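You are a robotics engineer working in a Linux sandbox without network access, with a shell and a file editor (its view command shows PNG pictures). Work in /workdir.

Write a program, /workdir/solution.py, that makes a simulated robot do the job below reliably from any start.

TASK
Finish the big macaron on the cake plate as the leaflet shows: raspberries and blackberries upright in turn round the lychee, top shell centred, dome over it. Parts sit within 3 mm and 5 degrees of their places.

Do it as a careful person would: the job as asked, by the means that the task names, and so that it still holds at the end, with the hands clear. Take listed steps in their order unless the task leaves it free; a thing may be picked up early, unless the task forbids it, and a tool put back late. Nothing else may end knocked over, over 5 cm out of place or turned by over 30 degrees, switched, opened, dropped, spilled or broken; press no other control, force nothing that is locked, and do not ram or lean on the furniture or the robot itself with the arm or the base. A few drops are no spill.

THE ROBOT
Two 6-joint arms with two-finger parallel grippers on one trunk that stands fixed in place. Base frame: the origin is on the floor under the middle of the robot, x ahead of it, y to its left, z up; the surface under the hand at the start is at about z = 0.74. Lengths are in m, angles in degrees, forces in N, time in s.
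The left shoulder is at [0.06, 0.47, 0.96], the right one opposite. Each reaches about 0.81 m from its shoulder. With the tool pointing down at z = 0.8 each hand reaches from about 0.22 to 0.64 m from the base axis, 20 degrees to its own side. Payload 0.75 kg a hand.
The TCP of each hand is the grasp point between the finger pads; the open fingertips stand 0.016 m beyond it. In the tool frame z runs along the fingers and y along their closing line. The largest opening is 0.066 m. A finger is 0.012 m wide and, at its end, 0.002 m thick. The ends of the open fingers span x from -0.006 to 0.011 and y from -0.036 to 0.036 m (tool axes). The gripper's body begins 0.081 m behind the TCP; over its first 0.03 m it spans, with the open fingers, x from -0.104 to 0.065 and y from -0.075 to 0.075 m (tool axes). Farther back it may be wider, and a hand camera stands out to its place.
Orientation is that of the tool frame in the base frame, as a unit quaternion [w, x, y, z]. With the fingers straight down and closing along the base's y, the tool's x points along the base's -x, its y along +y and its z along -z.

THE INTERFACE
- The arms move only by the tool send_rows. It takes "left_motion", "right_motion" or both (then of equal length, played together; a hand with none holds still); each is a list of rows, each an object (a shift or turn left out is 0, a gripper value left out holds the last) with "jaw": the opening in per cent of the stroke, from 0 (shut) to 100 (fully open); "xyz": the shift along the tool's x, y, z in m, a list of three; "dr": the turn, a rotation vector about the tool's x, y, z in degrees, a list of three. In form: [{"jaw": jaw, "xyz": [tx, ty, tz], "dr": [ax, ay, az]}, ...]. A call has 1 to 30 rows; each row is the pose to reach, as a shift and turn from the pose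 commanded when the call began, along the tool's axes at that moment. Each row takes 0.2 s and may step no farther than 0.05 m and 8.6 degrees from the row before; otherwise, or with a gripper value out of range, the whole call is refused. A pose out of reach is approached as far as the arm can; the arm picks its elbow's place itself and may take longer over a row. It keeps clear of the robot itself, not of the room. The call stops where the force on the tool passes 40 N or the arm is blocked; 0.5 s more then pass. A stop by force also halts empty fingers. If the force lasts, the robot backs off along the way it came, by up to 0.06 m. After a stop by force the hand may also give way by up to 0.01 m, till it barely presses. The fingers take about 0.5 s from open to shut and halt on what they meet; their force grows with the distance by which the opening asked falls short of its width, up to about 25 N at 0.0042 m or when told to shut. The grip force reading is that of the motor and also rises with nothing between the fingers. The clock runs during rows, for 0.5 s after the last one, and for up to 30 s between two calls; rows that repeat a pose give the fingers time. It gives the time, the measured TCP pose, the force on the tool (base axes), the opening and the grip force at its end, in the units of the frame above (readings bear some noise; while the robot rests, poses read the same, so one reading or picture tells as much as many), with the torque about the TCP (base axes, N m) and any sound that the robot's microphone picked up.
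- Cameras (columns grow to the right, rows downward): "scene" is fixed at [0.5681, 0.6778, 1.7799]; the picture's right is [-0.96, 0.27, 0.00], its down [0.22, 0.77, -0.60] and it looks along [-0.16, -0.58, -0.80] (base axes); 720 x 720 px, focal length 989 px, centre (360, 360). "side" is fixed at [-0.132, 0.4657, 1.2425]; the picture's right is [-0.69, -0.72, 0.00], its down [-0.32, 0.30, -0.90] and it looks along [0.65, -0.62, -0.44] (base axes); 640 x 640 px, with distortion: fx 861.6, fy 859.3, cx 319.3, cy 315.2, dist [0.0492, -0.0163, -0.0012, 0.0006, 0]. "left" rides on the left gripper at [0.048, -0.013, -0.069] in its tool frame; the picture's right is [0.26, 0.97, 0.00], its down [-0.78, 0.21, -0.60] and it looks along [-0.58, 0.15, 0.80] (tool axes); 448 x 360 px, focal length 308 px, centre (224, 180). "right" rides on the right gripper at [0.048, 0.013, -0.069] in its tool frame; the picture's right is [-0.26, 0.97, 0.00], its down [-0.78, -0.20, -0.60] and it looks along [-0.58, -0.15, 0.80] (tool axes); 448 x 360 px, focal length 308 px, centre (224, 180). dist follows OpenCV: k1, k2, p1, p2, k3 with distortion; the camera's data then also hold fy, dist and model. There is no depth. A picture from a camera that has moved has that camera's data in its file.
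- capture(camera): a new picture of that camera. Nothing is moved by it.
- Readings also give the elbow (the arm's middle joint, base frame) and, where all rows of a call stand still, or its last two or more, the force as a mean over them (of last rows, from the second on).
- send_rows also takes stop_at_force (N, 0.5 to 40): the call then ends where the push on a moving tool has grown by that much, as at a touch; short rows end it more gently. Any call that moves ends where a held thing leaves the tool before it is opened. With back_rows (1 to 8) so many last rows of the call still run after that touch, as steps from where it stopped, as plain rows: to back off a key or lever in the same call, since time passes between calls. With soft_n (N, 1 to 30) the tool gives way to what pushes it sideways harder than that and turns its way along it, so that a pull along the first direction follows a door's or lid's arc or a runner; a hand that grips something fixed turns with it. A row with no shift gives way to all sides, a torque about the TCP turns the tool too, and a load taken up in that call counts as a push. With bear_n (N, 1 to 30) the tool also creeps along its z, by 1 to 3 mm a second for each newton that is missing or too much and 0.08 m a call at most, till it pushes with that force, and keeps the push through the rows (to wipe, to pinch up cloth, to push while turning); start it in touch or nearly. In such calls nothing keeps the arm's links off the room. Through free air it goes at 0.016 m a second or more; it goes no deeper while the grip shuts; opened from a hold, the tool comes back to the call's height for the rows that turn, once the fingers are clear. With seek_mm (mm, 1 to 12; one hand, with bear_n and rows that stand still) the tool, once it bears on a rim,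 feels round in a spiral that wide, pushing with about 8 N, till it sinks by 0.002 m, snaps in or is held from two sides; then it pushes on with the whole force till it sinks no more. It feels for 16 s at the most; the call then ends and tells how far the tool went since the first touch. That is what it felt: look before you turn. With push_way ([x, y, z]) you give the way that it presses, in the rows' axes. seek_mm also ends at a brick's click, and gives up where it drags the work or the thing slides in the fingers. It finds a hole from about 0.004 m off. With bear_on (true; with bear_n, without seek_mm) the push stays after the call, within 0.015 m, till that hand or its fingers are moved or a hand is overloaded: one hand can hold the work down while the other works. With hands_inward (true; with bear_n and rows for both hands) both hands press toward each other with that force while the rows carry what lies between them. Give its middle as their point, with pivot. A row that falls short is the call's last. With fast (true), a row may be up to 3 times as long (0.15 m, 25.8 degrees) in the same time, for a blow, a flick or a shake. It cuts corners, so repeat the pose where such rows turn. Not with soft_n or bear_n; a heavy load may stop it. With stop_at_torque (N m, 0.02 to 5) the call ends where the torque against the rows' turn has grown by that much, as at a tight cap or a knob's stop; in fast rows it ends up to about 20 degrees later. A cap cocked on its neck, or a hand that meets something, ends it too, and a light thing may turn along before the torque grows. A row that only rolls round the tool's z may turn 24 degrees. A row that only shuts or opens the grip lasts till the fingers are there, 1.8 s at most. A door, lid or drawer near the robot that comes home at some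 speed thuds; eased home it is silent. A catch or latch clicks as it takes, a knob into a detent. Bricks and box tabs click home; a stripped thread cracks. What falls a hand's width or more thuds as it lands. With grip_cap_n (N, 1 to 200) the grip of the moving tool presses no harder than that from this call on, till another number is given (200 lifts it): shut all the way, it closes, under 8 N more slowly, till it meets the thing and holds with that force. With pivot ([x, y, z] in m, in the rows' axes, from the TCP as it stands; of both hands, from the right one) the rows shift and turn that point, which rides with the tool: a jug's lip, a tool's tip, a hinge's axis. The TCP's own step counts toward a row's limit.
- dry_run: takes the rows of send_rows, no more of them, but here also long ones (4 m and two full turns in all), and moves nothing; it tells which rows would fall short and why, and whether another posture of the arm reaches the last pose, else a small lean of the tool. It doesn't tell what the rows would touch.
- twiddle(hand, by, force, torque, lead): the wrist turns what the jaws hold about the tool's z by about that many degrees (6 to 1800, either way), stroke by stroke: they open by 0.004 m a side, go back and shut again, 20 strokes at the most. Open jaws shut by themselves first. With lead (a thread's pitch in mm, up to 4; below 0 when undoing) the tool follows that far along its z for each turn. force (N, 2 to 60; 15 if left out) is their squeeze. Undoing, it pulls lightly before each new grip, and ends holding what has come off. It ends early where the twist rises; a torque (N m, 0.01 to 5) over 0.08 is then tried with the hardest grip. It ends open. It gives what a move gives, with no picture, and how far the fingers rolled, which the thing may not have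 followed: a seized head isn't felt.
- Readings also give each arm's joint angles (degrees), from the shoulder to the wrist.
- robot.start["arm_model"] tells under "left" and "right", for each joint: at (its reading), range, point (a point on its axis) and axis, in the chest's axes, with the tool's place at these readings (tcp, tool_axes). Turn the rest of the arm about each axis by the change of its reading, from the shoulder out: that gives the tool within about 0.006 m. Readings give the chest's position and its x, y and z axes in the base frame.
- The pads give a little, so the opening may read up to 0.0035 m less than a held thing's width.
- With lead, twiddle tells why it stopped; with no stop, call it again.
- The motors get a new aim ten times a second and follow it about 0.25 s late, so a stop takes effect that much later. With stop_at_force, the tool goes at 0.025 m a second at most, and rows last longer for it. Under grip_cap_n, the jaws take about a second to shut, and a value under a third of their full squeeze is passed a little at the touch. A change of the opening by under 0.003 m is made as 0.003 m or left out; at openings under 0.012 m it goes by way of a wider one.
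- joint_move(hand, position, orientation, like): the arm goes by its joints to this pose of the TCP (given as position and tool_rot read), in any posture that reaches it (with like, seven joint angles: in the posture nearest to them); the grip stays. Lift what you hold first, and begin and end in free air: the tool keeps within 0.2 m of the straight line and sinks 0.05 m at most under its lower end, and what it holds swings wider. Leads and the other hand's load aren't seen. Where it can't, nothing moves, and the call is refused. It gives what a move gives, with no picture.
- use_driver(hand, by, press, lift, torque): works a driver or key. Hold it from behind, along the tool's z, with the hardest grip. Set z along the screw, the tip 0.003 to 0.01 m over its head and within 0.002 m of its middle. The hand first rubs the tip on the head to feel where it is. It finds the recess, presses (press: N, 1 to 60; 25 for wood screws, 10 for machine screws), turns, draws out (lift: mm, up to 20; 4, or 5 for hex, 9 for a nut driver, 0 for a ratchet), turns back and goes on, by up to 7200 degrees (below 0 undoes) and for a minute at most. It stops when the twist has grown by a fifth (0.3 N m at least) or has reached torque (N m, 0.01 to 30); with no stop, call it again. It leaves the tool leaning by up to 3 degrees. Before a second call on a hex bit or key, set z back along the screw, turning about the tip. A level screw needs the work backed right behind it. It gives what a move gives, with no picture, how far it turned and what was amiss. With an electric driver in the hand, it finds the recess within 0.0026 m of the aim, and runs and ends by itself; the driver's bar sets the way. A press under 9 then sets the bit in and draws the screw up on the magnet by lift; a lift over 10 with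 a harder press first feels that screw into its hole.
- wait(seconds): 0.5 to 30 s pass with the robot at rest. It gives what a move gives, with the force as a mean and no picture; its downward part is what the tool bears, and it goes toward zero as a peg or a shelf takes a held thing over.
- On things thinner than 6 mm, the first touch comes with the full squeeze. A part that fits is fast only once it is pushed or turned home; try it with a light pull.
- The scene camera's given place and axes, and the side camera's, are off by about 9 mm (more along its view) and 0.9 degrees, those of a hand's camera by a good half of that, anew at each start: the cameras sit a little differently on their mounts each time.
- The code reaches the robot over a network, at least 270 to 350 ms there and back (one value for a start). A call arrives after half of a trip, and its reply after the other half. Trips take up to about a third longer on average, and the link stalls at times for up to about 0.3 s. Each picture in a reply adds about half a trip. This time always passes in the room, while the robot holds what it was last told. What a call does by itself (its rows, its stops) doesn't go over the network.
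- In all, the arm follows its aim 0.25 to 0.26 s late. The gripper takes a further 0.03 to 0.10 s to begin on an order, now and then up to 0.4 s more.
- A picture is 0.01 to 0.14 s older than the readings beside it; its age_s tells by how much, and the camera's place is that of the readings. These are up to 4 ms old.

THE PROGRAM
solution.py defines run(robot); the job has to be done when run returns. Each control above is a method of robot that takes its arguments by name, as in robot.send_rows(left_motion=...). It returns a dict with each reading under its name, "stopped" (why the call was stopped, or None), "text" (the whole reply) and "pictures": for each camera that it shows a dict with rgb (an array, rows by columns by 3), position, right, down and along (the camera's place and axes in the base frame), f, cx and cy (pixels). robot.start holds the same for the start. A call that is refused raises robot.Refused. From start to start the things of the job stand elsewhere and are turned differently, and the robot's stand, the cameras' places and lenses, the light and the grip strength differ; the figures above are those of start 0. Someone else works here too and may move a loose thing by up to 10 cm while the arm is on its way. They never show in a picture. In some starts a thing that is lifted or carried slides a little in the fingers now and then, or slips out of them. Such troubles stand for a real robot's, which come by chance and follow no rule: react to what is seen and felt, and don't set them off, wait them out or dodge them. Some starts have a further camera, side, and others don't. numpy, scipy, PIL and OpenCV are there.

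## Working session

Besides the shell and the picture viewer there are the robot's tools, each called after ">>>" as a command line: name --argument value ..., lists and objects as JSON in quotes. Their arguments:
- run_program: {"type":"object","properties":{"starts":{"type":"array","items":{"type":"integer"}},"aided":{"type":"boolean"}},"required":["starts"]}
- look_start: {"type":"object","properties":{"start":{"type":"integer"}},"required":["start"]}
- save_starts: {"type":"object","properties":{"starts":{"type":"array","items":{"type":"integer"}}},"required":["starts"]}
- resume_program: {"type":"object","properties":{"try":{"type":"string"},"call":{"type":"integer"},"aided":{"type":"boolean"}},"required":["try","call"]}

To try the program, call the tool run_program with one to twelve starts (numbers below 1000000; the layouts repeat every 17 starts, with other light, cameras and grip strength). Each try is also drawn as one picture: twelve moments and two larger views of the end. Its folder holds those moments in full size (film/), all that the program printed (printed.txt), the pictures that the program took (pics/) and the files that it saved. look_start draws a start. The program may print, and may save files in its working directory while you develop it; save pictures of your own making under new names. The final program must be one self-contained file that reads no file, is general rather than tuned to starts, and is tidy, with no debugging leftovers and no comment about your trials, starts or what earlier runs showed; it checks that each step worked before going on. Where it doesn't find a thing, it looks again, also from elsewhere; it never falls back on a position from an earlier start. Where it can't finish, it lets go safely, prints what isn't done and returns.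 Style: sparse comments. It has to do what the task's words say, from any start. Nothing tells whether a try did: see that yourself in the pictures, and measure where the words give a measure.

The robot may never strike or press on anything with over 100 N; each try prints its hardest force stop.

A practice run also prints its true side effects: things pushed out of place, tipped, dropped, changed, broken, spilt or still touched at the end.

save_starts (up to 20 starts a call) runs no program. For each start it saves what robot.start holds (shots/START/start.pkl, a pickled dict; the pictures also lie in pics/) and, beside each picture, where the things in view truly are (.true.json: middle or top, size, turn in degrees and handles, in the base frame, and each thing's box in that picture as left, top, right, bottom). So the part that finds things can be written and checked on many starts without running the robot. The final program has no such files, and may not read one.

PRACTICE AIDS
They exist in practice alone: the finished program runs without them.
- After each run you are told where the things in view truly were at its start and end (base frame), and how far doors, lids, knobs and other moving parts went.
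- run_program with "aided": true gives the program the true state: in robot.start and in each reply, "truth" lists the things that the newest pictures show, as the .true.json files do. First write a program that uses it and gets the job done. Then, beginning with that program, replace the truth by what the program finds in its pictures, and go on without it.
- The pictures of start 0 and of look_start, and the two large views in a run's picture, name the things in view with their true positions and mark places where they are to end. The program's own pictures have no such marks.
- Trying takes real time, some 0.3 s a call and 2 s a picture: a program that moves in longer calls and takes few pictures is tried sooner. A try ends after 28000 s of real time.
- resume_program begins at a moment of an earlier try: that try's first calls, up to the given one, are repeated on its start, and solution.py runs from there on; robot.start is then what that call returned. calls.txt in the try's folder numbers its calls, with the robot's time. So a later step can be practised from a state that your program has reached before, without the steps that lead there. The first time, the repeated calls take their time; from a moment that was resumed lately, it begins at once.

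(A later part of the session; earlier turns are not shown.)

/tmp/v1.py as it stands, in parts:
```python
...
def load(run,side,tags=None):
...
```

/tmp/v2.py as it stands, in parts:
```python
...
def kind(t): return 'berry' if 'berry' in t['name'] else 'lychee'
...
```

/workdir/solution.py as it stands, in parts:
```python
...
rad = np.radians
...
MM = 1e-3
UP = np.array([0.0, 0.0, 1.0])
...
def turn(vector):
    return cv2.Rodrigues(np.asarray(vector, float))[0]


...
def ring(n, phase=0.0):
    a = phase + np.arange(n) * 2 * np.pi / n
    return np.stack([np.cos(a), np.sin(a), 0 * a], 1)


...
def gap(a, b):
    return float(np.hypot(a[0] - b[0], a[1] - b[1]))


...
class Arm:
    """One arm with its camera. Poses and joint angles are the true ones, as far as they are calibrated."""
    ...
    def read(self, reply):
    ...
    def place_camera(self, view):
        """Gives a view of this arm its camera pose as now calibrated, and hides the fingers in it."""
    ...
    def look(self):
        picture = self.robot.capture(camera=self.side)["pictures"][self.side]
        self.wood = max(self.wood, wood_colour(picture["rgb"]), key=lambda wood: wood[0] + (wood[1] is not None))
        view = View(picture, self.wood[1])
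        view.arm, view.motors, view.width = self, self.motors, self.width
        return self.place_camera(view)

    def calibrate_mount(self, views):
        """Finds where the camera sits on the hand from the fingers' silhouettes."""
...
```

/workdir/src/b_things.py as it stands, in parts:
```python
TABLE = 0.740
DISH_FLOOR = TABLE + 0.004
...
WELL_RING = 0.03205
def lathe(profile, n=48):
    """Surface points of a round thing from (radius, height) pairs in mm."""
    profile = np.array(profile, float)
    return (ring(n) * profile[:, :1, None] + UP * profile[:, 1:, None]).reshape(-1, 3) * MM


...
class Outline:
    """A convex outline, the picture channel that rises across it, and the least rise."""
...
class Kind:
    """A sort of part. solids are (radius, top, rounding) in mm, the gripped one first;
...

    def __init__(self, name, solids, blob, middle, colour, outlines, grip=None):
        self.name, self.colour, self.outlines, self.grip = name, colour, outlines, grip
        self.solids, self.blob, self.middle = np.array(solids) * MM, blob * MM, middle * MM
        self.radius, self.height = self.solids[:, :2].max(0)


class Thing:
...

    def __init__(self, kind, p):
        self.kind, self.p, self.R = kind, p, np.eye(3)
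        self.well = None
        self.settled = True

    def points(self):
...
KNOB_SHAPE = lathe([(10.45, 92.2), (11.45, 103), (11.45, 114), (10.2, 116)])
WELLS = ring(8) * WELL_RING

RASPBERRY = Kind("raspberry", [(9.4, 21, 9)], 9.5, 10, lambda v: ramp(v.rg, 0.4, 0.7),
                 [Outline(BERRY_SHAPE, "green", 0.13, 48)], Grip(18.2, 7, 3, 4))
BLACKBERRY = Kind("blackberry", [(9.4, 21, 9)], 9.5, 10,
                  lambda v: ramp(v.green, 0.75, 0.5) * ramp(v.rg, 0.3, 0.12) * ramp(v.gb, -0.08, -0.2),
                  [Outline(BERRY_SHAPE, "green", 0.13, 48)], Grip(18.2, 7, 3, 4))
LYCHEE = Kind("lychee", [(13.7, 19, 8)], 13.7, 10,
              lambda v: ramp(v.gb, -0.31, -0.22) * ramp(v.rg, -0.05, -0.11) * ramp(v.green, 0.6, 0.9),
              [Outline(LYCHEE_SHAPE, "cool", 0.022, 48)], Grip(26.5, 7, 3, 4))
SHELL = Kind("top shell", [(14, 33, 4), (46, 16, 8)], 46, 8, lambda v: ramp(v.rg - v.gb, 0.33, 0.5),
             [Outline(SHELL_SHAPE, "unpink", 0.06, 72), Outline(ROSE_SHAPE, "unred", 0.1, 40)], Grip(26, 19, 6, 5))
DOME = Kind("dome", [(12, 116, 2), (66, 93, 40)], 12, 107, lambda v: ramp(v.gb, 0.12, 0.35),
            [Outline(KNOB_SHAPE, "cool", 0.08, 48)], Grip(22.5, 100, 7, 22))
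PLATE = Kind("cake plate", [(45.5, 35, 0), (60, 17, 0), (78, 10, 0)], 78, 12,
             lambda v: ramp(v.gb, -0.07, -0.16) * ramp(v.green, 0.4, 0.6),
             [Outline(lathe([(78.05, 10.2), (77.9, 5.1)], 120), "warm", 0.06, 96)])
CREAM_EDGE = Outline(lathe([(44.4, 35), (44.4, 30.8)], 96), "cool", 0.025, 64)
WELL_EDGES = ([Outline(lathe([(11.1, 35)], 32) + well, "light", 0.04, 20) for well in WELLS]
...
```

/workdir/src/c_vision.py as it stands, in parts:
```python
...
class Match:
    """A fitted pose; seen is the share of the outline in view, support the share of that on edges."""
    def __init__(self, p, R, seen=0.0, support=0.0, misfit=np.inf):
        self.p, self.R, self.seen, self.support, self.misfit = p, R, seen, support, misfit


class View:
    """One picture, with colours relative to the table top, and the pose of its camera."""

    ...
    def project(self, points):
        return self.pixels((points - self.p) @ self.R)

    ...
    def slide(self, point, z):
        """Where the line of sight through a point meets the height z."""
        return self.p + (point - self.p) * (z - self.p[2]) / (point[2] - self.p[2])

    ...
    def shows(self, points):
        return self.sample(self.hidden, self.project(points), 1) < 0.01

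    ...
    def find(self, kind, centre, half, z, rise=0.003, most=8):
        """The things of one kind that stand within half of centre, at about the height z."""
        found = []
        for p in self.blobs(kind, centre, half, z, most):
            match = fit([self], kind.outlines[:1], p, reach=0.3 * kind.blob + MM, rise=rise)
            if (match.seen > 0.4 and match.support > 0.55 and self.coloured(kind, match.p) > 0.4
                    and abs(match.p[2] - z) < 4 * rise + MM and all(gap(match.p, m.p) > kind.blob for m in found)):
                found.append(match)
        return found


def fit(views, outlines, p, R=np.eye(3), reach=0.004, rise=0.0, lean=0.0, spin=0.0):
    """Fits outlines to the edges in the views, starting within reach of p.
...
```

>>> run_program --starts '[1,3,6,8,12,16,2,13]' --aided true

```text
start 1: the program ran to its end; ended at 39 s after 21 calls; force stops 0; side effects: none; picture: runs/008_start1/film.png
truly, at the start (base frame, m): cake plate middle [0.452, -0.041, 0.757], turned -90.0 degrees; raspberry middle [0.401, 0.208, 0.754], turned -89.0 degrees; blackberry middle [0.453, 0.106, 0.754], turned -39.0 degrees; raspberry middle [0.402, 0.157, 0.754], turned 11.0 degrees; blackberry middle [0.503, 0.209, 0.754], turned 61.0 degrees; raspberry middle [0.402, 0.106, 0.754], turned 111.0 degrees; blackberry middle [0.504, 0.158, 0.754], turned 161.0 degrees; raspberry middle [0.452, 0.208, 0.754], turned -149.0 degrees; blackberry middle [0.504, 0.107, 0.754], turned -99.0 degrees; peeled lychee middle [0.453, 0.157, 0.753], turned -89.0 degrees; rose topped shell middle [0.287, -0.062, 0.757], turned -119.0 degrees; cake dome middle [0.534, -0.301, 0.798], turned 50.0 degrees; shell saucer middle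 [0.32, -0.245, 0.742], turned -90.0 degrees; fruit dish middle [0.453, 0.157, 0.745], turned -89.0 degrees
truly, at the end (base frame, m): cake plate middle [0.452, -0.041, 0.757], turned -90.0 degrees; raspberry middle [0.401, 0.208, 0.754], turned -89.0 degrees; blackberry middle [0.453, 0.106, 0.754], turned -39.0 degrees; raspberry middle [0.402, 0.157, 0.754], turned 11.0 degrees; blackberry middle [0.503, 0.209, 0.754], turned 61.0 degrees; raspberry middle [0.402, 0.106, 0.754], turned 111.0 degrees; blackberry middle [0.504, 0.158, 0.754], turned 161.0 degrees; raspberry middle [0.452, 0.208, 0.754], turned -149.0 degrees; blackberry middle [0.504, 0.107, 0.754], turned -99.0 degrees; peeled lychee middle [0.453, 0.157, 0.753], turned -89.0 degrees; rose topped shell middle [0.287, -0.062, 0.757], turned -119.0 degrees; cake dome middle [0.534, -0.301, 0.798], turned 50.0 degrees; green macaron box middle [0.325, -0.605, 0.762], turned -2.0 degrees; shell saucer middle [0.32, -0.245, 0.742], turned -90.0 degrees; address label middle [0.505, -0.65, 0.815], turned -90.0 degrees; pink macaron box middle [0.325, -0.688, 0.762], turned 1.0 degrees
calls 21 pics 10 time 37.9

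start 3: the program ran to its end; ended at 38 s after 21 calls; force stops 0; side effects: none; picture: runs/008_start3/film.png
truly, at the start (base frame, m): cake plate middle [0.246, -0.101, 0.757], turned 180.0 degrees; raspberry middle [0.385, 0.117, 0.754], turned -91.0 degrees; blackberry middle [0.434, 0.014, 0.754], turned -41.0 degrees; raspberry middle [0.384, 0.066, 0.754], turned 9.0 degrees; blackberry middle [0.486, 0.115, 0.754], turned 59.0 degrees; raspberry middle [0.383, 0.015, 0.754], turned 109.0 degrees; blackberry middle [0.486, 0.064, 0.754], turned 159.0 degrees; raspberry middle [0.436, 0.116, 0.754], turned -151.0 degrees; blackberry middle [0.485, 0.013, 0.754], turned -101.0 degrees; peeled lychee middle [0.435, 0.065, 0.753], turned -91.0 degrees; rose topped shell middle [0.436, -0.195, 0.757], turned 150.0 degrees; cake dome middle [0.404, -0.417, 0.798], turned -118.0 degrees; fruit dish middle [0.435, 0.065, 0.745], turned -91.0 degrees; shell saucer middle [0.27, -0.295, 0.742], turned -90.0 degrees; leaflet middle [0.647, -0.176, 0.873], turned -89.0 degrees
truly, at the end (base frame, m): cake plate middle [0.246, -0.101, 0.757], turned 180.0 degrees; raspberry middle [0.385, 0.117, 0.754], turned -91.0 degrees; blackberry middle [0.434, 0.014, 0.754], turned -41.0 degrees; raspberry middle [0.384, 0.066, 0.754], turned 9.0 degrees; blackberry middle [0.486, 0.115, 0.754], turned 59.0 degrees; raspberry middle [0.383, 0.015, 0.754], turned 109.0 degrees; blackberry middle [0.486, 0.064, 0.754], turned 159.0 degrees; raspberry middle [0.436, 0.116, 0.754], turned -151.0 degrees; blackberry middle [0.485, 0.013, 0.754], turned -101.0 degrees; peeled lychee middle [0.435, 0.065, 0.753], turned -91.0 degrees; rose topped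 shell middle [0.436, -0.195, 0.757], turned 150.0 degrees; cake dome middle [0.404, -0.417, 0.798], turned -118.0 degrees; shell saucer middle [0.27, -0.295, 0.742], turned -90.0 degrees; green macaron box middle [0.275, -0.655, 0.762], turned -2.0 degrees; address label middle [0.455, -0.7, 0.815], turned -90.0 degrees; label feeder middle [0.481, -0.7, 0.777], turned -90.0 degrees
calls 21 pics 10 time 37.2

start 6: the program ran to its end; ended at 38 s after 21 calls; force stops 0; side effects: none; picture: runs/008_start6/film.png
truly, at the start (base frame, m): cake plate middle [0.554, -0.093, 0.757], turned 128.0 degrees; raspberry middle [0.468, 0.219, 0.754], turned -94.0 degrees; blackberry middle [0.512, 0.114, 0.754], turned -44.0 degrees; raspberry middle [0.464, 0.168, 0.754], turned 6.0 degrees; blackberry middle [0.57, 0.212, 0.754], turned 56.0 degrees; raspberry middle [0.461, 0.117, 0.754], turned 106.0 degrees; blackberry middle [0.566, 0.161, 0.754], turned 156.0 degrees; raspberry middle [0.519, 0.215, 0.754], turned -154.0 degrees; blackberry middle [0.563, 0.11, 0.754], turned -104.0 degrees; peeled lychee middle [0.515, 0.165, 0.753], turned -94.0 degrees; rose topped shell middle [0.332, -0.272, 0.76], turned 152.0 degrees; cake dome middle [0.587, -0.368, 0.798], turned 69.0 degrees; shell saucer middle [0.339, -0.204, 0.742], turned -86.0 degrees; fruit dish middle [0.515, 0.165, 0.745], turned -94.0 degrees
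truly, at the end (base frame, m): cake plate middle [0.554, -0.093, 0.757], turned 128.0 degrees; raspberry middle [0.468, 0.219, 0.754], turned -94.0 degrees; blackberry middle [0.512, 0.114, 0.754], turned -44.0 degrees; raspberry middle [0.464, 0.168, 0.754], turned 6.0 degrees; blackberry middle [0.57, 0.212, 0.754], turned 56.0 degrees; raspberry middle [0.461, 0.117, 0.754], turned 106.0 degrees; blackberry middle [0.566, 0.161, 0.754], turned 156.0 degrees; raspberry middle [0.519, 0.215, 0.754], turned -154.0 degrees; blackberry middle [0.563, 0.11, 0.754], turned -104.0 degrees; peeled lychee middle [0.515, 0.165, 0.753], turned -94.0 degrees; rose topped shell middle [0.332, -0.272, 0.76], turned 152.0 degrees; cake dome middle [0.587, -0.368, 0.798], turned 69.0 degrees; green macaron box middle [0.375, -0.605, 0.762], turned -2.0 degrees; pink macaron box middle [0.375, -0.688, 0.762], turned 1.0 degrees; shell saucer middle [0.339, -0.204, 0.742], turned -86.0 degrees; address label middle [0.555, -0.65, 0.815], turned -90.0 degrees
calls 21 pics 10 time 37.2

start 8: the program ran to its end; ended at 38 s after 21 calls; force stops 0; side effects: none; picture: runs/008_start8/film.png
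truly, at the start (base frame, m): cake plate middle [0.469, -0.158, 0.757], turned 90.0 degrees; raspberry middle [0.431, 0.098, 0.754], turned -99.0 degrees; blackberry middle [0.466, -0.011, 0.754], turned -49.0 degrees; raspberry middle [0.423, 0.047, 0.754], turned 1.0 degrees; blackberry middle [0.532, 0.083, 0.754], turned 51.0 degrees; raspberry middle [0.416, -0.003, 0.754], turned 101.0 degrees; blackberry middle [0.524, 0.032, 0.754], turned 151.0 degrees; raspberry middle [0.481, 0.09, 0.754], turned -159.0 degrees; blackberry middle [0.517, -0.018, 0.754], turned -109.0 degrees; peeled lychee middle [0.474, 0.04, 0.753], turned -99.0 degrees; rose topped shell middle [0.286, -0.337, 0.76], turned -114.0 degrees; cake dome middle [0.5, -0.355, 0.798], turned -102.0 degrees; fruit dish middle [0.474, 0.04, 0.745], turned -99.0 degrees; shell saucer middle [0.308, -0.346, 0.742], turned -87.0 degrees
truly, at the end (base frame, m): cake plate middle [0.469, -0.158, 0.757], turned 90.0 degrees; raspberry middle [0.431, 0.098, 0.754], turned -99.0 degrees; blackberry middle [0.466, -0.011, 0.754], turned -49.0 degrees; raspberry middle [0.423, 0.047, 0.754], turned 1.0 degrees; blackberry middle [0.532, 0.083, 0.754], turned 51.0 degrees; raspberry middle [0.416, -0.003, 0.754], turned 101.0 degrees; blackberry middle [0.524, 0.032, 0.754], turned 151.0 degrees; raspberry middle [0.481, 0.09, 0.754], turned -159.0 degrees; blackberry middle [0.517, -0.018, 0.754], turned -109.0 degrees; peeled lychee middle [0.474, 0.04, 0.753], turned -99.0 degrees; rose topped shell middle [0.286, -0.337, 0.76], turned -114.0 degrees; cake dome middle [0.5, -0.355, 0.798], turned -102.0 degrees; shell saucer middle [0.308, -0.346, 0.742], turned -87.0 degrees; green macaron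 box middle [0.325, -0.705, 0.762], turned -2.0 degrees; address label middle [0.505, -0.75, 0.815], turned -90.0 degrees; pink macaron box middle [0.325, -0.788, 0.762], turned 1.0 degrees
calls 21 pics 10 time 37.1

start 12: the program ran to its end; ended at 38 s after 21 calls; force stops 0; side effects: none; picture: runs/008_start12/film.png
truly, at the start (base frame, m): cake plate middle [0.49, -0.023, 0.757], turned 89.0 degrees; raspberry middle [0.474, 0.262, 0.754], turned -85.0 degrees; blackberry middle [0.535, 0.165, 0.754], turned -35.0 degrees; raspberry middle [0.479, 0.211, 0.754], turned 15.0 degrees; blackberry middle [0.576, 0.271, 0.754], turned 65.0 degrees; raspberry middle [0.484, 0.16, 0.754], turned 115.0 degrees; blackberry middle [0.581, 0.22, 0.754], turned 165.0 degrees; raspberry middle [0.525, 0.266, 0.754], turned -145.0 degrees; blackberry middle [0.585, 0.169, 0.754], turned -95.0 degrees; peeled lychee middle [0.53, 0.216, 0.753], turned -85.0 degrees; rose topped shell middle [0.653, -0.058, 0.757], turned -178.0 degrees; cake dome middle [0.574, -0.253, 0.798], turned -7.0 degrees; shell saucer middle [0.42, -0.195, 0.742], turned -90.0 degrees; fruit dish middle [0.53, 0.216, 0.745], turned -85.0 degrees
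truly, at the end (base frame, m): cake plate middle [0.49, -0.023, 0.757], turned 89.0 degrees; raspberry middle [0.474, 0.262, 0.754], turned -85.0 degrees; blackberry middle [0.535, 0.165, 0.754], turned -35.0 degrees; raspberry middle [0.479, 0.211, 0.754], turned 15.0 degrees; blackberry middle [0.576, 0.271, 0.754], turned 65.0 degrees; raspberry middle [0.484, 0.16, 0.754], turned 115.0 degrees; blackberry middle [0.581, 0.22, 0.754], turned 165.0 degrees; raspberry middle [0.525, 0.266, 0.754], turned -145.0 degrees; blackberry middle [0.585, 0.169, 0.754], turned -95.0 degrees; peeled lychee middle [0.53, 0.216, 0.753], turned -85.0 degrees; rose topped shell middle [0.653, -0.058, 0.757], turned -178.0 degrees; cake dome middle [0.574, -0.253, 0.798], turned -7.0 degrees; green macaron box middle [0.425, -0.555, 0.762], turned -2.0 degrees; pink macaron box middle [0.425, -0.638, 0.762], turned 1.0 degrees; address label middle [0.605, -0.6, 0.815], turned -90.0 degrees; shell saucer middle [0.42, -0.195, 0.742], turned -90.0 degrees
calls 21 pics 10 time 37.6

start 16: the program ran to its end; ended at 36 s after 21 calls; force stops 0; side effects: none; picture: runs/008_start16/film.png
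truly, at the start (base frame, m): cake plate middle [0.496, -0.071, 0.757], turned 105.0 degrees; raspberry middle [0.347, 0.189, 0.754], turned -78.0 degrees; blackberry middle [0.417, 0.1, 0.754], turned -28.0 degrees; raspberry middle [0.357, 0.14, 0.754], turned 22.0 degrees; blackberry middle [0.447, 0.21, 0.754], turned 72.0 degrees; raspberry middle [0.367, 0.09, 0.754], turned 122.0 degrees; blackberry middle [0.457, 0.16, 0.754], turned 172.0 degrees; raspberry middle [0.397, 0.2, 0.754], turned -138.0 degrees; blackberry middle [0.467, 0.11, 0.754], turned -88.0 degrees; peeled lychee middle [0.407, 0.15, 0.753], turned -78.0 degrees; rose topped shell middle [0.278, -0.093, 0.76], turned -2.0 degrees; cake dome middle [0.409, -0.331, 0.798], turned -175.0 degrees; shell saucer middle [0.319, -0.152, 0.742], turned -93.0 degrees; fruit dish middle [0.407, 0.15, 0.745], turned -78.0 degrees; leaflet middle [0.752, -0.049, 0.873], turned -82.0 degrees
truly, at the end (base frame, m): cake plate middle [0.496, -0.071, 0.757], turned 105.0 degrees; raspberry middle [0.347, 0.189, 0.754], turned -78.0 degrees; blackberry middle [0.417, 0.1, 0.754], turned -28.0 degrees; raspberry middle [0.357, 0.14, 0.754], turned 22.0 degrees; blackberry middle [0.447, 0.21, 0.754], turned 72.0 degrees; raspberry middle [0.367, 0.09, 0.754], turned 122.0 degrees; blackberry middle [0.457, 0.16, 0.754], turned 172.0 degrees; raspberry middle [0.397, 0.2, 0.754], turned -138.0 degrees; blackberry middle [0.467, 0.11, 0.754], turned -88.0 degrees; peeled lychee middle [0.407, 0.15, 0.753], turned -78.0 degrees; rose topped shell middle [0.278, -0.093, 0.76], turned -2.0 degrees; cake dome middle [0.409, -0.331, 0.798], turned -175.0 degrees; green macaron box middle [0.325, -0.555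, 0.762], turned -2.0 degrees; address label middle [0.505, -0.6, 0.815], turned -90.0 degrees; pink macaron box middle [0.325, -0.638, 0.762], turned 1.0 degrees; label feeder middle [0.531, -0.6, 0.777], turned -90.0 degrees
truly, parts that move: white carton left top flap turns from 90 (shut) to 0 (open) degrees: 0 at the start, 0 to 0 on the way, 0 at the end
calls 21 pics 10 time 35.7

start 2: the program ran to its end; ended at 37 s after 21 calls; force stops 0; side effects: none; picture: runs/008_start2/film.png
truly, at the start (base frame, m): cake plate middle [0.406, -0.114, 0.757], turned 44.0 degrees; raspberry middle [0.429, 0.171, 0.754], turned -93.0 degrees; blackberry middle [0.475, 0.066, 0.754], turned -43.0 degrees; raspberry middle [0.427, 0.12, 0.754], turned 7.0 degrees; blackberry middle [0.531, 0.165, 0.754], turned 57.0 degrees; raspberry middle [0.424, 0.069, 0.754], turned 107.0 degrees; blackberry middle [0.529, 0.114, 0.754], turned 157.0 degrees; raspberry middle [0.48, 0.168, 0.754], turned -153.0 degrees; blackberry middle [0.526, 0.063, 0.754], turned -103.0 degrees; peeled lychee middle [0.478, 0.117, 0.753], turned -93.0 degrees; rose topped shell middle [0.436, -0.397, 0.759], turned 104.0 degrees; cake dome middle [0.691, -0.363, 0.798], turned -52.0 degrees; fruit dish middle [0.478, 0.117, 0.745], turned -93.0 degrees; shell saucer middle [0.461, -0.325, 0.742], turned -103.0 degrees
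truly, at the end (base frame, m): cake plate middle [0.406, -0.114, 0.757], turned 44.0 degrees; raspberry middle [0.429, 0.171, 0.754], turned -93.0 degrees; blackberry middle [0.475, 0.066, 0.754], turned -43.0 degrees; raspberry middle [0.427, 0.12, 0.754], turned 7.0 degrees; blackberry middle [0.531, 0.165, 0.754], turned 57.0 degrees; raspberry middle [0.424, 0.069, 0.754], turned 107.0 degrees; blackberry middle [0.529, 0.114, 0.754], turned 157.0 degrees; raspberry middle [0.48, 0.168, 0.754], turned -153.0 degrees; blackberry middle [0.526, 0.063, 0.754], turned -103.0 degrees; peeled lychee middle [0.478, 0.117, 0.753], turned -93.0 degrees; rose topped shell middle [0.436, -0.397, 0.759], turned 104.0 degrees; cake dome middle [0.691, -0.363, 0.798], turned -52.0 degrees; shell saucer middle [0.461, -0.325, 0.742], turned -103.0 degrees; green macaron box middle [0.375, -0.655, 0.762], turned -2.0 degrees; pink macaron box middle [0.375, -0.738, 0.762], turned 1.0 degrees; address label middle [0.555, -0.7, 0.815], turned -90.0 degrees
calls 21 pics 10 time 36.5

start 13: the program ran to its end; ended at 37 s after 21 calls; force stops 0; side effects: none; picture: runs/008_start13/film.png
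truly, at the start (base frame, m): cake plate middle [0.45, -0.06, 0.757], turned -90.0 degrees; raspberry middle [0.444, 0.177, 0.754], turned -86.0 degrees; blackberry middle [0.501, 0.079, 0.754], turned -36.0 degrees; raspberry middle [0.447, 0.126, 0.754], turned 14.0 degrees; blackberry middle [0.546, 0.184, 0.754], turned 64.0 degrees; raspberry middle [0.45, 0.075, 0.754], turned 114.0 degrees; blackberry middle [0.549, 0.133, 0.754], turned 164.0 degrees; raspberry middle [0.495, 0.18, 0.754], turned -146.0 degrees; blackberry middle [0.552, 0.082, 0.754], turned -96.0 degrees; peeled lychee middle [0.498, 0.129, 0.753], turned -86.0 degrees; rose topped shell middle [0.405, -0.253, 0.76], turned -107.0 degrees; cake dome middle [0.638, -0.278, 0.798], turned -157.0 degrees; fruit dish middle [0.498, 0.129, 0.745], turned -86.0 degrees; shell saucer middle [0.376, -0.248, 0.742], turned -93.0 degrees
truly, at the end (base frame, m): cake plate middle [0.45, -0.06, 0.757], turned -90.0 degrees; raspberry middle [0.444, 0.177, 0.754], turned -86.0 degrees; blackberry middle [0.501, 0.079, 0.754], turned -36.0 degrees; raspberry middle [0.447, 0.126, 0.754], turned 14.0 degrees; blackberry middle [0.546, 0.184, 0.754], turned 64.0 degrees; raspberry middle [0.45, 0.075, 0.754], turned 114.0 degrees; blackberry middle [0.549, 0.133, 0.754], turned 164.0 degrees; raspberry middle [0.495, 0.18, 0.754], turned -146.0 degrees; blackberry middle [0.552, 0.082, 0.754], turned -96.0 degrees; peeled lychee middle [0.498, 0.129, 0.753], turned -86.0 degrees; rose topped shell middle [0.405, -0.253, 0.76], turned -107.0 degrees; cake dome middle [0.638, -0.278, 0.798], turned -157.0 degrees; green macaron box middle [0.425, -0.605, 0.762], turned -2.0 degrees; shell saucer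 middle [0.376, -0.248, 0.742], turned -93.0 degrees; pink macaron box middle [0.425, -0.688, 0.762], turned 1.0 degrees; address label middle [0.605, -0.65, 0.815], turned -90.0 degrees
calls 21 pics 10 time 36.7
```

View /tmp/a.png

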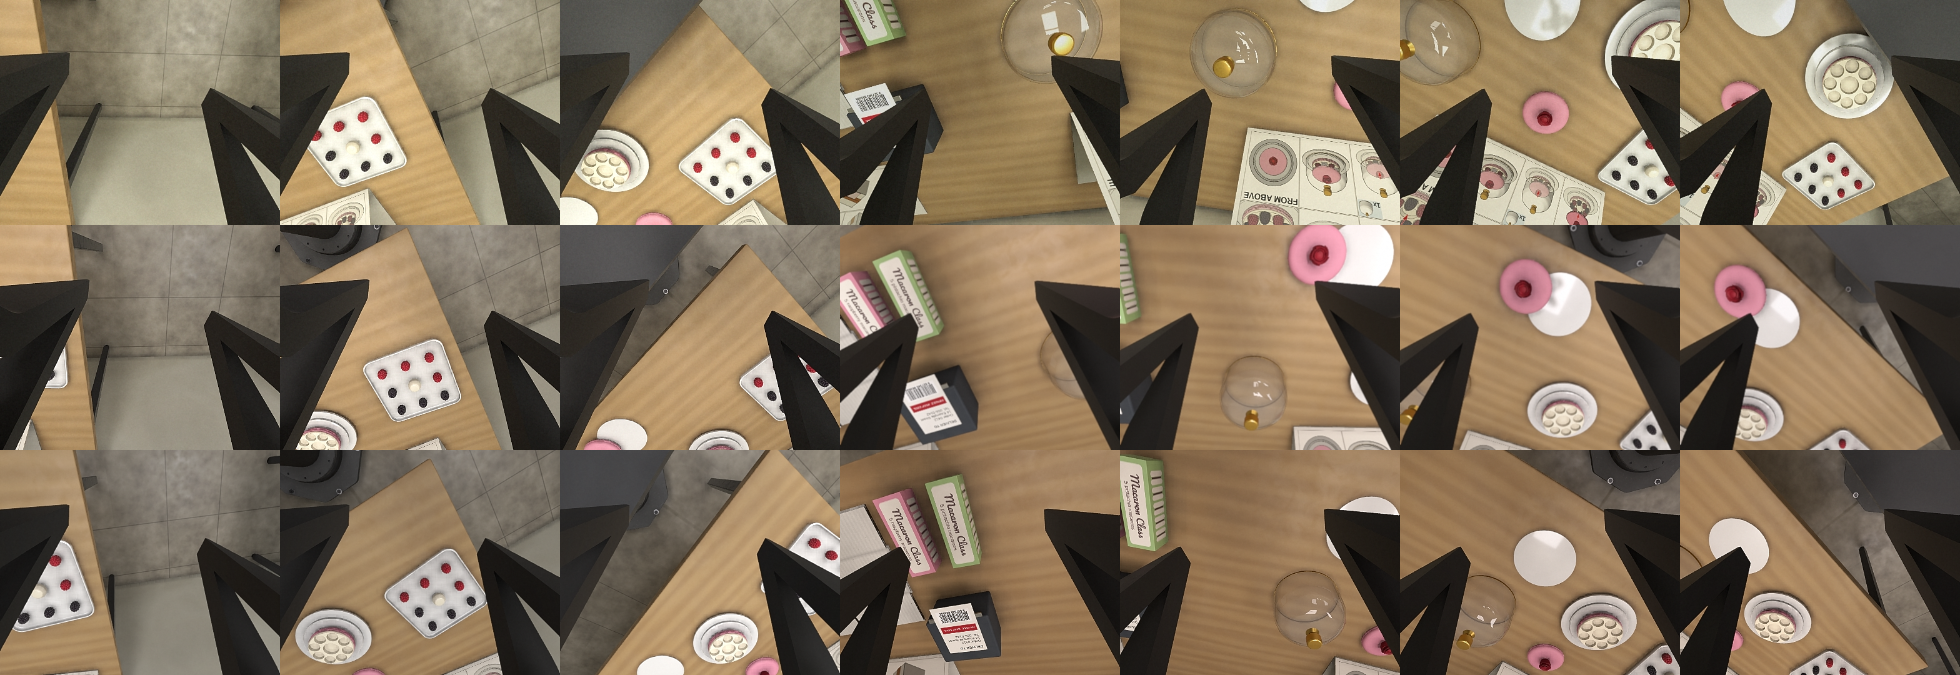

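```bash
cd /workdir; ls runs/008_start1
```

```text
calls.txt
dbg.txt
film
film.png
log.pkl
pics
printed.txt
solution.py
```

```bash
cd /workdir; ls runs/006_start0/pics | grep png | head -20; python3 - <<'E'
import cv2,glob,numpy as np
fs=sorted(glob.glob('runs/006_start0/pics/0*_left.png'))
ims=[cv2.resize(cv2.imread(f),None,fx=1.5,fy=1.5) for f in (fs[3],fs[4],fs[6])]
cv2.imwrite('/tmp/a.png',np.hstack(ims))
E
```

```text
000_left.png
000_right.png
000_scene.png
000_side.png
005_left.png
007_left.png
011_left.png
013_left.png
016_left.png
018_left.png
021_left.png
023_left.png
027_left.png
029_left.png
032_left.png
039_left.png
041_left.png
052_left.png
054_left.png
057_left.png
```

View /tmp/a.png

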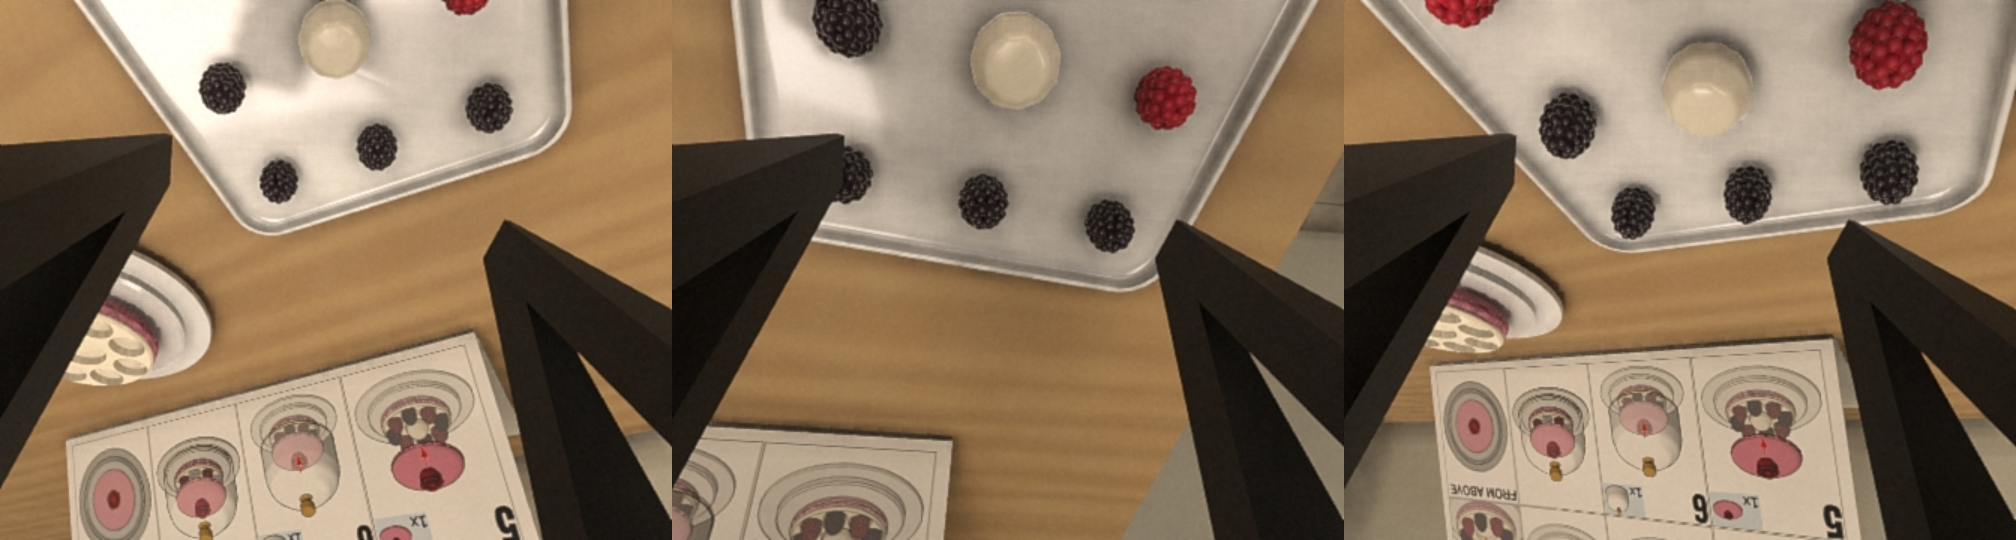

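```bash
cd /workdir; cat > mk.sh <<'E'
#!/bin/bash
cd /workdir
if [ $# -eq 0 ]; then cat src/[a-z]_*.py | grep -v '^ *dbg(' > solution.py; else cat src/[a-z]_*.py "$@" > solution.py; fi
python3 -m py_compile solution.py
E
python3 - <<'E'
import re
p='/workdir/src/b_things.py'; s=open(p).read()
s=s.replace('''    def __init__(self, name, solids, blob, middle, colour, outlines, grip=None):
        self.name, self.colour, self.outlines, self.grip = name, colour, outlines, grip
''','''    def __init__(self, name, solids, blob, middle, colour, outlines, grip=None, yaws=(0,)):
        self.name, self.colour, self.outlines, self.grip, self.yaws = name, colour, outlines, grip, yaws
''')
s=s.replace('''    def __init__(self, kind, p):
        self.kind, self.p, self.R = kind, p, np.eye(3)
        self.well = None
        self.settled = True
''','''    def __init__(self, kind, p, R=np.eye(3)):
        self.kind, self.p, self.R = kind, p, R
''')
s=s.replace('''WELLS = ring(8) * WELL_RING
''','''DISH_SHAPE = np.vstack([lathe([(14, 11), (13, 2)], 32) + corner for corner in ring(4, np.pi / 4) * 0.1004])
WELLS = ring(8) * WELL_RING
''')
s=s.replace('''CREAM_EDGE =''','''DISH = Kind("fruit dish", [(85, 4, 0)], 90, 5, PLATE.colour, [Outline(DISH_SHAPE, "warm", 0.06, 96)],
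            yaws=range(0, 90, 15))
CREAM_EDGE =''')
open(p,'w').write(s)
p='/workdir/src/c_vision.py'; s=open(p).read()
s=s.replace('''            match = fit([self], kind.outlines[:1], p, reach=0.3 * kind.blob + MM, rise=rise)
''','''            match = max((fit([self], kind.outlines[:1], p, turn(UP * rad(yaw)), 0.3 * kind.blob + MM, rise,
                             spin=20 * (len(kind.yaws) > 1)) for yaw in kind.yaws), key=Match.merit)
''')
s=s.replace('''        self.p, self.R, self.seen, self.support, self.misfit = p, R, seen, support, misfit
''','''        self.p, self.R, self.seen, self.support, self.misfit = p, R, seen, support, misfit

    def merit(self):
        return self.seen * self.support ** 2
''')
open(p,'w').write(s)
E
cat > dev/off.py <<'E'
import pickle,time,json,glob,sys
for f in sorted(glob.glob('/workdir/src/[a-z]_*.py')): exec(compile(open(f).read(),f,'exec'))
np.set_printoptions(precision=4,suppress=True,linewidth=200)
def dbg(*a): print(*[f'{x:.4g}' if isinstance(x,float) else x for x in a])
def decode(r):
    r=dict(r)
    if r.get('pictures'): r['pictures']={k:dict(p,rgb=cv2.imdecode(p['rgb'],1)) for k,p in r['pictures'].items()}
    return r
class Play:
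    class Refused(Exception): pass
    def __init__(s,run):
        s.d=pickle.load(open(f'/workdir/runs/{run}/log.pkl','rb')); s.start=s.d['start']; s.log=s.d['log']; s.i=0
    def capture(s,camera): return decode(s.log[s.i][2])
    def views(s,arms):
        out=[]
        for s.i,(name,kw,r) in enumerate(s.log):
            if name=='capture' and kw['camera'] in arms:
                a=arms[kw['camera']]; a.read(r); out.append(a.look()); out[-1].i=s.i
        return out
    def truth(s,i=None):
        T={}
        for r in [s.start]+[l[2] for l in s.log[:i]]:
            if isinstance(r,dict):
                for t in r.get('truth') or []: T[t['name'],tuple(t['centre'])]=t
        return list(T.values())
E
cat > /tmp/t.py <<'E'
exec(open('/workdir/dev/off.py').read())
names={'raspberry':RASPBERRY,'blackberry':BLACKBERRY,'peeled lychee':LYCHEE,'rose topped shell':SHELL,'cake dome':DOME,'cake plate':PLATE,'fruit dish':DISH}
for s in (1,2,3,6,8,12,13,16):
    rb=Play(f'008_start{s}'); A={k:Arm(rb,k) for k in('left','right')}; V=rb.views(A); T=rb.truth(); t0=time.time()
    for a in A.values():
        vs=[v for v in V if v.arm is a]; ok=a.calibrate_mount(vs[-2:]); [a.place_camera(v) for v in vs]
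        if not ok: print('mount failed')
    line=f'{s}: '
    for n,k in names.items():
        z=DISH_FLOOR if k.radius<.02 else TABLE
        F=[m for v in V for m in v.find(k,v.slide(v.p+v.R[:,2],z),.4,z,rise=.006,most=12 if k.radius<.02 else 4)]
        tr=[t for t in T if t['name']==n]; good=[m for m in F if any(gap(m.p,t['centre'])<.05 for t in tr)]
        line+=f"\n   {k.name[:5]} {len(good)} err {max([min(gap(m.p,t['centre']) for t in tr) for m in good]+[0])*1e3:.0f} best "+' '.join('%.2f'%x for x in sorted(m.merit() for m in good)[::-1][:5])+''.join(f' [FP {m.p[:2].round(2)} {m.merit():.2f}]' for m in F if m not in good)
    print(line,'%.1fs'%(time.time()-t0))
E
python3 /tmp/t.py
```

```text
Traceback (most recent call last):
  File "/tmp/t.py", line 4, in <module>
    rb=Play(f'008_start{s}'); A={k:Arm(rb,k) for k in('left','right')}; V=rb.views(A); T=rb.truth(); t0=time.time()
                                                                          ~~~~~~~~^^^
  File "<string>", line 18, in views
  File "/workdir/src/d_arm.py", line 56, in read
    w, x, y, z = reply[self.side + "_tool_rot"]
                 ~~~~~^^^^^^^^^^^^^^^^^^^^^^^^^
KeyError: 'left_tool_rot'
```

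```bash
cd /workdir; python3 - <<'E'
p='dev/off.py'; s=open(p).read()
s=s.replace('''            if name=='capture' and kw['camera'] in arms:
                a=arms[kw['camera']]; a.read(r); out''','''            for k,a in arms.items():
                if isinstance(r,dict) and k+'_tool_rot' in r: a.read(r)
            if name=='capture' and kw['camera'] in arms:
                a=arms[kw['camera']]; out''')
open(p,'w').write(s)
exec(s); rb=Play('008_start1'); print(list(rb.log[2][2]), rb.log[2][2]['text']); print(rb.log[3][2]['text'])
E
python3 /tmp/t.py
```

```text
['stopped', 'text', 'taken', 'truth', 'pictures'] taken
time_s: 6.9
left_position: [0.3784, 0.3859, 0.9996]
left_tool_rot: [-0.103, 0.13, 0.986, 0.014]
left_contact_force: [-1.2, -0.4, -1.3]
left_torque: [-0.01, -0.06, 0.0]
left_grip_width: 0.066
left_grip_force: 0.1
left_joint angles: [14.8, 3.4, 0.0, 98.4, 0.0, 90.3, -0.3]
left_elbow: [0.1351, 0.45, 1.256]
right_position: [0.329, -0.4463, 0.9954]
right_tool_rot: [-0.012, -0.042, 0.999, -0.002]
right_contact_force: [2.8, 0.0, 0.8]
right_torque: [0.03, 0.09, 0.03]
right_grip_width: 0.066
right_grip_force: 0.0
right_joint angles: [5.2, -14.4, 0.0, 118.0, -0.2, 77.8, 0.4]
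right_elbow: [0.0431, -0.472, 1.265]
left joints allow a turn about the tool's z of: [170.0, -170.0]
chest position: [-0.0001, 0.0001, 0.9597]
chest axes: [[1.0, 0.0, 0.0], [0.0, 1.0, 0.0], [0.0, 0.0, 1.0]]
1: 
   raspb 8 err 24 best 1.00 1.00 1.00 1.00 1.00 [FP [ 0.55 -0.69] 0.39] [FP [ 0.78 -0.3 ] 0.77]
   black 10 err 30 best 1.00 1.00 1.00 1.00 1.00
   lyche 0 err 0 best  [FP [ 0.42 -0.08] 0.44] [FP [ 0.46 -0.02] 0.34] [FP [ 0.5  -0.05] 0.53] [FP [ 0.46 -0.01] 0.34] [FP [0.47 0.01] 0.59] [FP [ 0.48 -0.03] 0.42] [FP [ 0.5  -0.05] 0.39]
   top s 2 err 18 best 1.00 1.00
   dome 1 err 12 best 0.84
   cake  3 err 17 best 0.47 0.47 0.30
   fruit 2 err 24 best 0.46 0.34 [FP [ 0.76 -0.29] 0.27] [FP [ 0.76 -0.11] 0.13] 2.6s
2: 
   raspb 9 err 31 best 1.00 1.00 1.00 1.00 1.00
   black 11 err 30 best 1.00 1.00 1.00 1.00 1.00
   lyche 3 err 30 best 1.00 0.96 0.46 [FP [ 0.47 -0.12] 0.23] [FP [ 0.47 -0.11] 0.42] [FP [ 0.45 -0.64] 0.26] [FP [ 0.39 -0.11] 0.32] [FP [ 0.41 -0.12] 0.34] [FP [ 0.43 -0.12] 0.42] [FP [ 0.38 -0.09] 0.37] [FP [ 0.39 -0.07] 0.47] [FP [ 0.39 -0.09] 0.37] [FP [ 0.4  -0.11] 0.34] [FP [ 0.44 -0.07] 0.34] [FP [ 0.42 -0.12] 0.50]
   top s 4 err 19 best 0.92 0.72 0.69 0.54
   dome 1 err 33 best 0.18
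   cake  3 err 20 best 0.84 0.80 0.79
   fruit 3 err 31 best 0.80 0.49 0.34 [FP [0.76 0.13] 0.44] [FP [ 0.63 -0.71] 0.27] [FP [ 0.79 -0.11] 0.31] 2.7s
3: 
   raspb 14 err 23 best 1.00 1.00 1.00 1.00 1.00 [FP [ 0.62 -0.32] 0.77]
   black 16 err 25 best 1.00 1.00 1.00 1.00 1.00 [FP [0.5  0.62] 0.25] [FP [ 0.42 -0.63] 0.28] [FP [ 0.27 -0.69] 0.16]
   lyche 3 err 24 best 1.00 1.00 0.84 [FP [ 0.27 -0.1 ] 0.37] [FP [ 0.8  -0.27] 0.24] [FP [ 0.23 -0.12] 0.39] [FP [ 0.24 -0.14] 0.37] [FP [ 0.26 -0.13] 0.34] [FP [ 0.21 -0.13] 0.34] [FP [ 0.2  -0.11] 0.39]
   top s 3 err 21 best 0.97 0.47 0.44
   dome 3 err 19 best 0.80 0.54 0.34
   cake  2 err 16 best 0.69 0.69
   fruit 4 err 10 best 0.63 0.58 0.42 0.35 [FP [ 0.63 -0.06] 0.40] [FP [0.3  0.28] 0.27] 2.7s
6: 
   raspb 7 err 13 best 1.00 1.00 1.00 1.00 1.00
   black 7 err 29 best 1.00 1.00 1.00 1.00 1.00
   lyche 1 err 8 best 1.00 [FP [ 0.37 -0.6 ] 0.21] [FP [ 0.39 -0.6 ] 0.29] [FP [ 0.56 -0.03] 0.42] [FP [ 0.58 -0.09] 0.34] [FP [ 0.58 -0.02] 0.50]
   top s 3 err 27 best 0.95 0.76 0.55
   dome 1 err 22 best 0.80
   cake  2 err 17 best 0.48 0.39
   fruit 1 err 8 best 0.78 [FP [ 0.63 -0.67] 0.38] [FP [ 0.8  -0.16] 0.32] 2.7s
8: 
   raspb 15 err 25 best 1.00 1.00 1.00 1.00 1.00 [FP [ 0.7  -0.34] 0.28] [FP [ 0.73 -0.36] 0.77] [FP [ 0.29 -0.36] 0.29] [FP [ 0.72 -0.34] 0.47]
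   black 16 err 28 best 1.00 1.00 1.00 1.00 1.00 [FP [0.46 0.32] 0.38] [FP [0.2  0.16] 0.29]
   lyche 4 err 22 best 0.88 0.53 0.53 0.50 [FP [ 0.33 -0.7 ] 0.34] [FP [ 0.48 -0.19] 0.20] [FP [ 0.45 -0.15] 0.34] [FP [ 0.38 -0.7 ] 0.20]
   top s 1 err 19 best 0.43 [FP [ 0.69 -0.32] 0.30] [FP [ 0.7  -0.33] 0.20]
   dome 1 err 7 best 0.96
   cake  2 err 23 best 0.68 0.41
   fruit 3 err 27 best 0.49 0.39 0.23 [FP [ 0.71 -0.34] 0.21] [FP [ 0.7  -0.34] 0.20] 2.4s
12: 
   raspb 10 err 32 best 1.00 1.00 1.00 1.00 1.00 [FP [ 0.66 -0.06] 0.32] [FP [ 0.63 -0.09] 0.34]
   black 8 err 27 best 1.00 1.00 1.00 1.00 1.00
   lyche 2 err 16 best 1.00 0.63 [FP [ 0.49 -0.05] 0.50] [FP [ 0.47 -0.  ] 0.37] [FP [ 0.52 -0.05] 0.39]
   top s 3 err 32 best 0.69 0.43 0.43
   dome 2 err 19 best 0.84 0.84
   cake  2 err 16 best 0.52 0.39
   fruit 2 err 21 best 0.51 0.26 [FP [ 0.78 -0.76] 0.21] 2.8s
13: 
   raspb 8 err 27 best 1.00 1.00 1.00 1.00 1.00 [FP [ 0.41 -0.25] 0.25]
   black 10 err 49 best 1.00 1.00 1.00 1.00 1.00 [FP [0.23 0.29] 0.16]
   lyche 3 err 31 best 1.00 0.88 0.40 [FP [ 0.44 -0.09] 0.42] [FP [ 0.49 -0.05] 0.37] [FP [ 0.47 -0.11] 0.34] [FP [ 0.44 -0.04] 0.32] [FP [ 0.42 -0.03] 0.39] [FP [ 0.48 -0.05] 0.42] [FP [ 0.48 -0.  ] 0.32] [FP [ 0.43 -0.  ] 0.47] [FP [ 0.48 -0.  ] 0.32] [FP [ 0.49 -0.03] 0.44]
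   top s 5 err 18 best 1.00 0.72 0.71 0.50 0.31
   dome 1 err 23 best 0.36
   cake  3 err 26 best 1.00 1.00 0.19
   fruit 2 err 31 best 0.47 0.45 2.8s
16: 
   raspb 12 err 29 best 1.00 1.00 1.00 1.00 1.00 [FP [ 0.77 -0.19] 0.59] [FP [ 0.27 -0.09] 0.25] [FP [ 0.77 -0.22] 0.55]
   black 11 err 27 best 1.00 1.00 1.00 1.00 1.00
   lyche 3 err 28 best 1.00 1.00 1.00 [FP [ 0.48 -0.05] 0.53] [FP [ 0.53 -0.07] 0.37]
   top s 3 err 20 best 1.00 0.51 0.50
   dome 3 err 10 best 1.00 0.96 0.96
   cake  3 err 15 best 0.80 0.53 0.37
   fruit 3 err 24 best 0.72 0.38 0.36 [FP [0.69 0.09] 0.41] [FP [ 0.55 -0.62] 0.32] [FP [ 0.75 -0.19] 0.38] [FP [ 0.73 -0.16] 0.22] 2.9s
```

```bash
cd /workdir; cat > /tmp/t.py <<'E'
exec(open('/workdir/dev/off.py').read())
rows=[]
for s in (1,2,3,6,8,12,13,16):
    rb=Play(f'008_start{s}'); A={k:Arm(rb,k) for k in('left','right')}; V=rb.views(A); T=rb.truth(); row=[]
    for a in A.values():
        vs=[v for v in V if v.arm is a]; ok=a.calibrate_mount(vs[-2:]); [a.place_camera(v) for v in vs]
    p=np.array([t for t in T if 'lychee' in t['name']][0]['centre'])
    for v in V:
        if v.shows(p[None])[0] and len(row)<4:
            rgb=decode(rb.log[v.i][2])['pictures'][v.arm.side]['rgb']; u=v.project(p)
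            row.append(cv2.resize(cv2.getRectSubPix(rgb,(70,70),tuple(map(float,u))),None,fx=3,fy=3,interpolation=cv2.INTER_CUBIC))
    rows.append(np.vstack(row+[np.zeros((210,210,3),np.uint8)]*(4-len(row))))
cv2.imwrite('/tmp/a.png',np.hstack(rows)[:,:,::-1])
E
python3 /tmp/t.py
```

```text
(no output)
```

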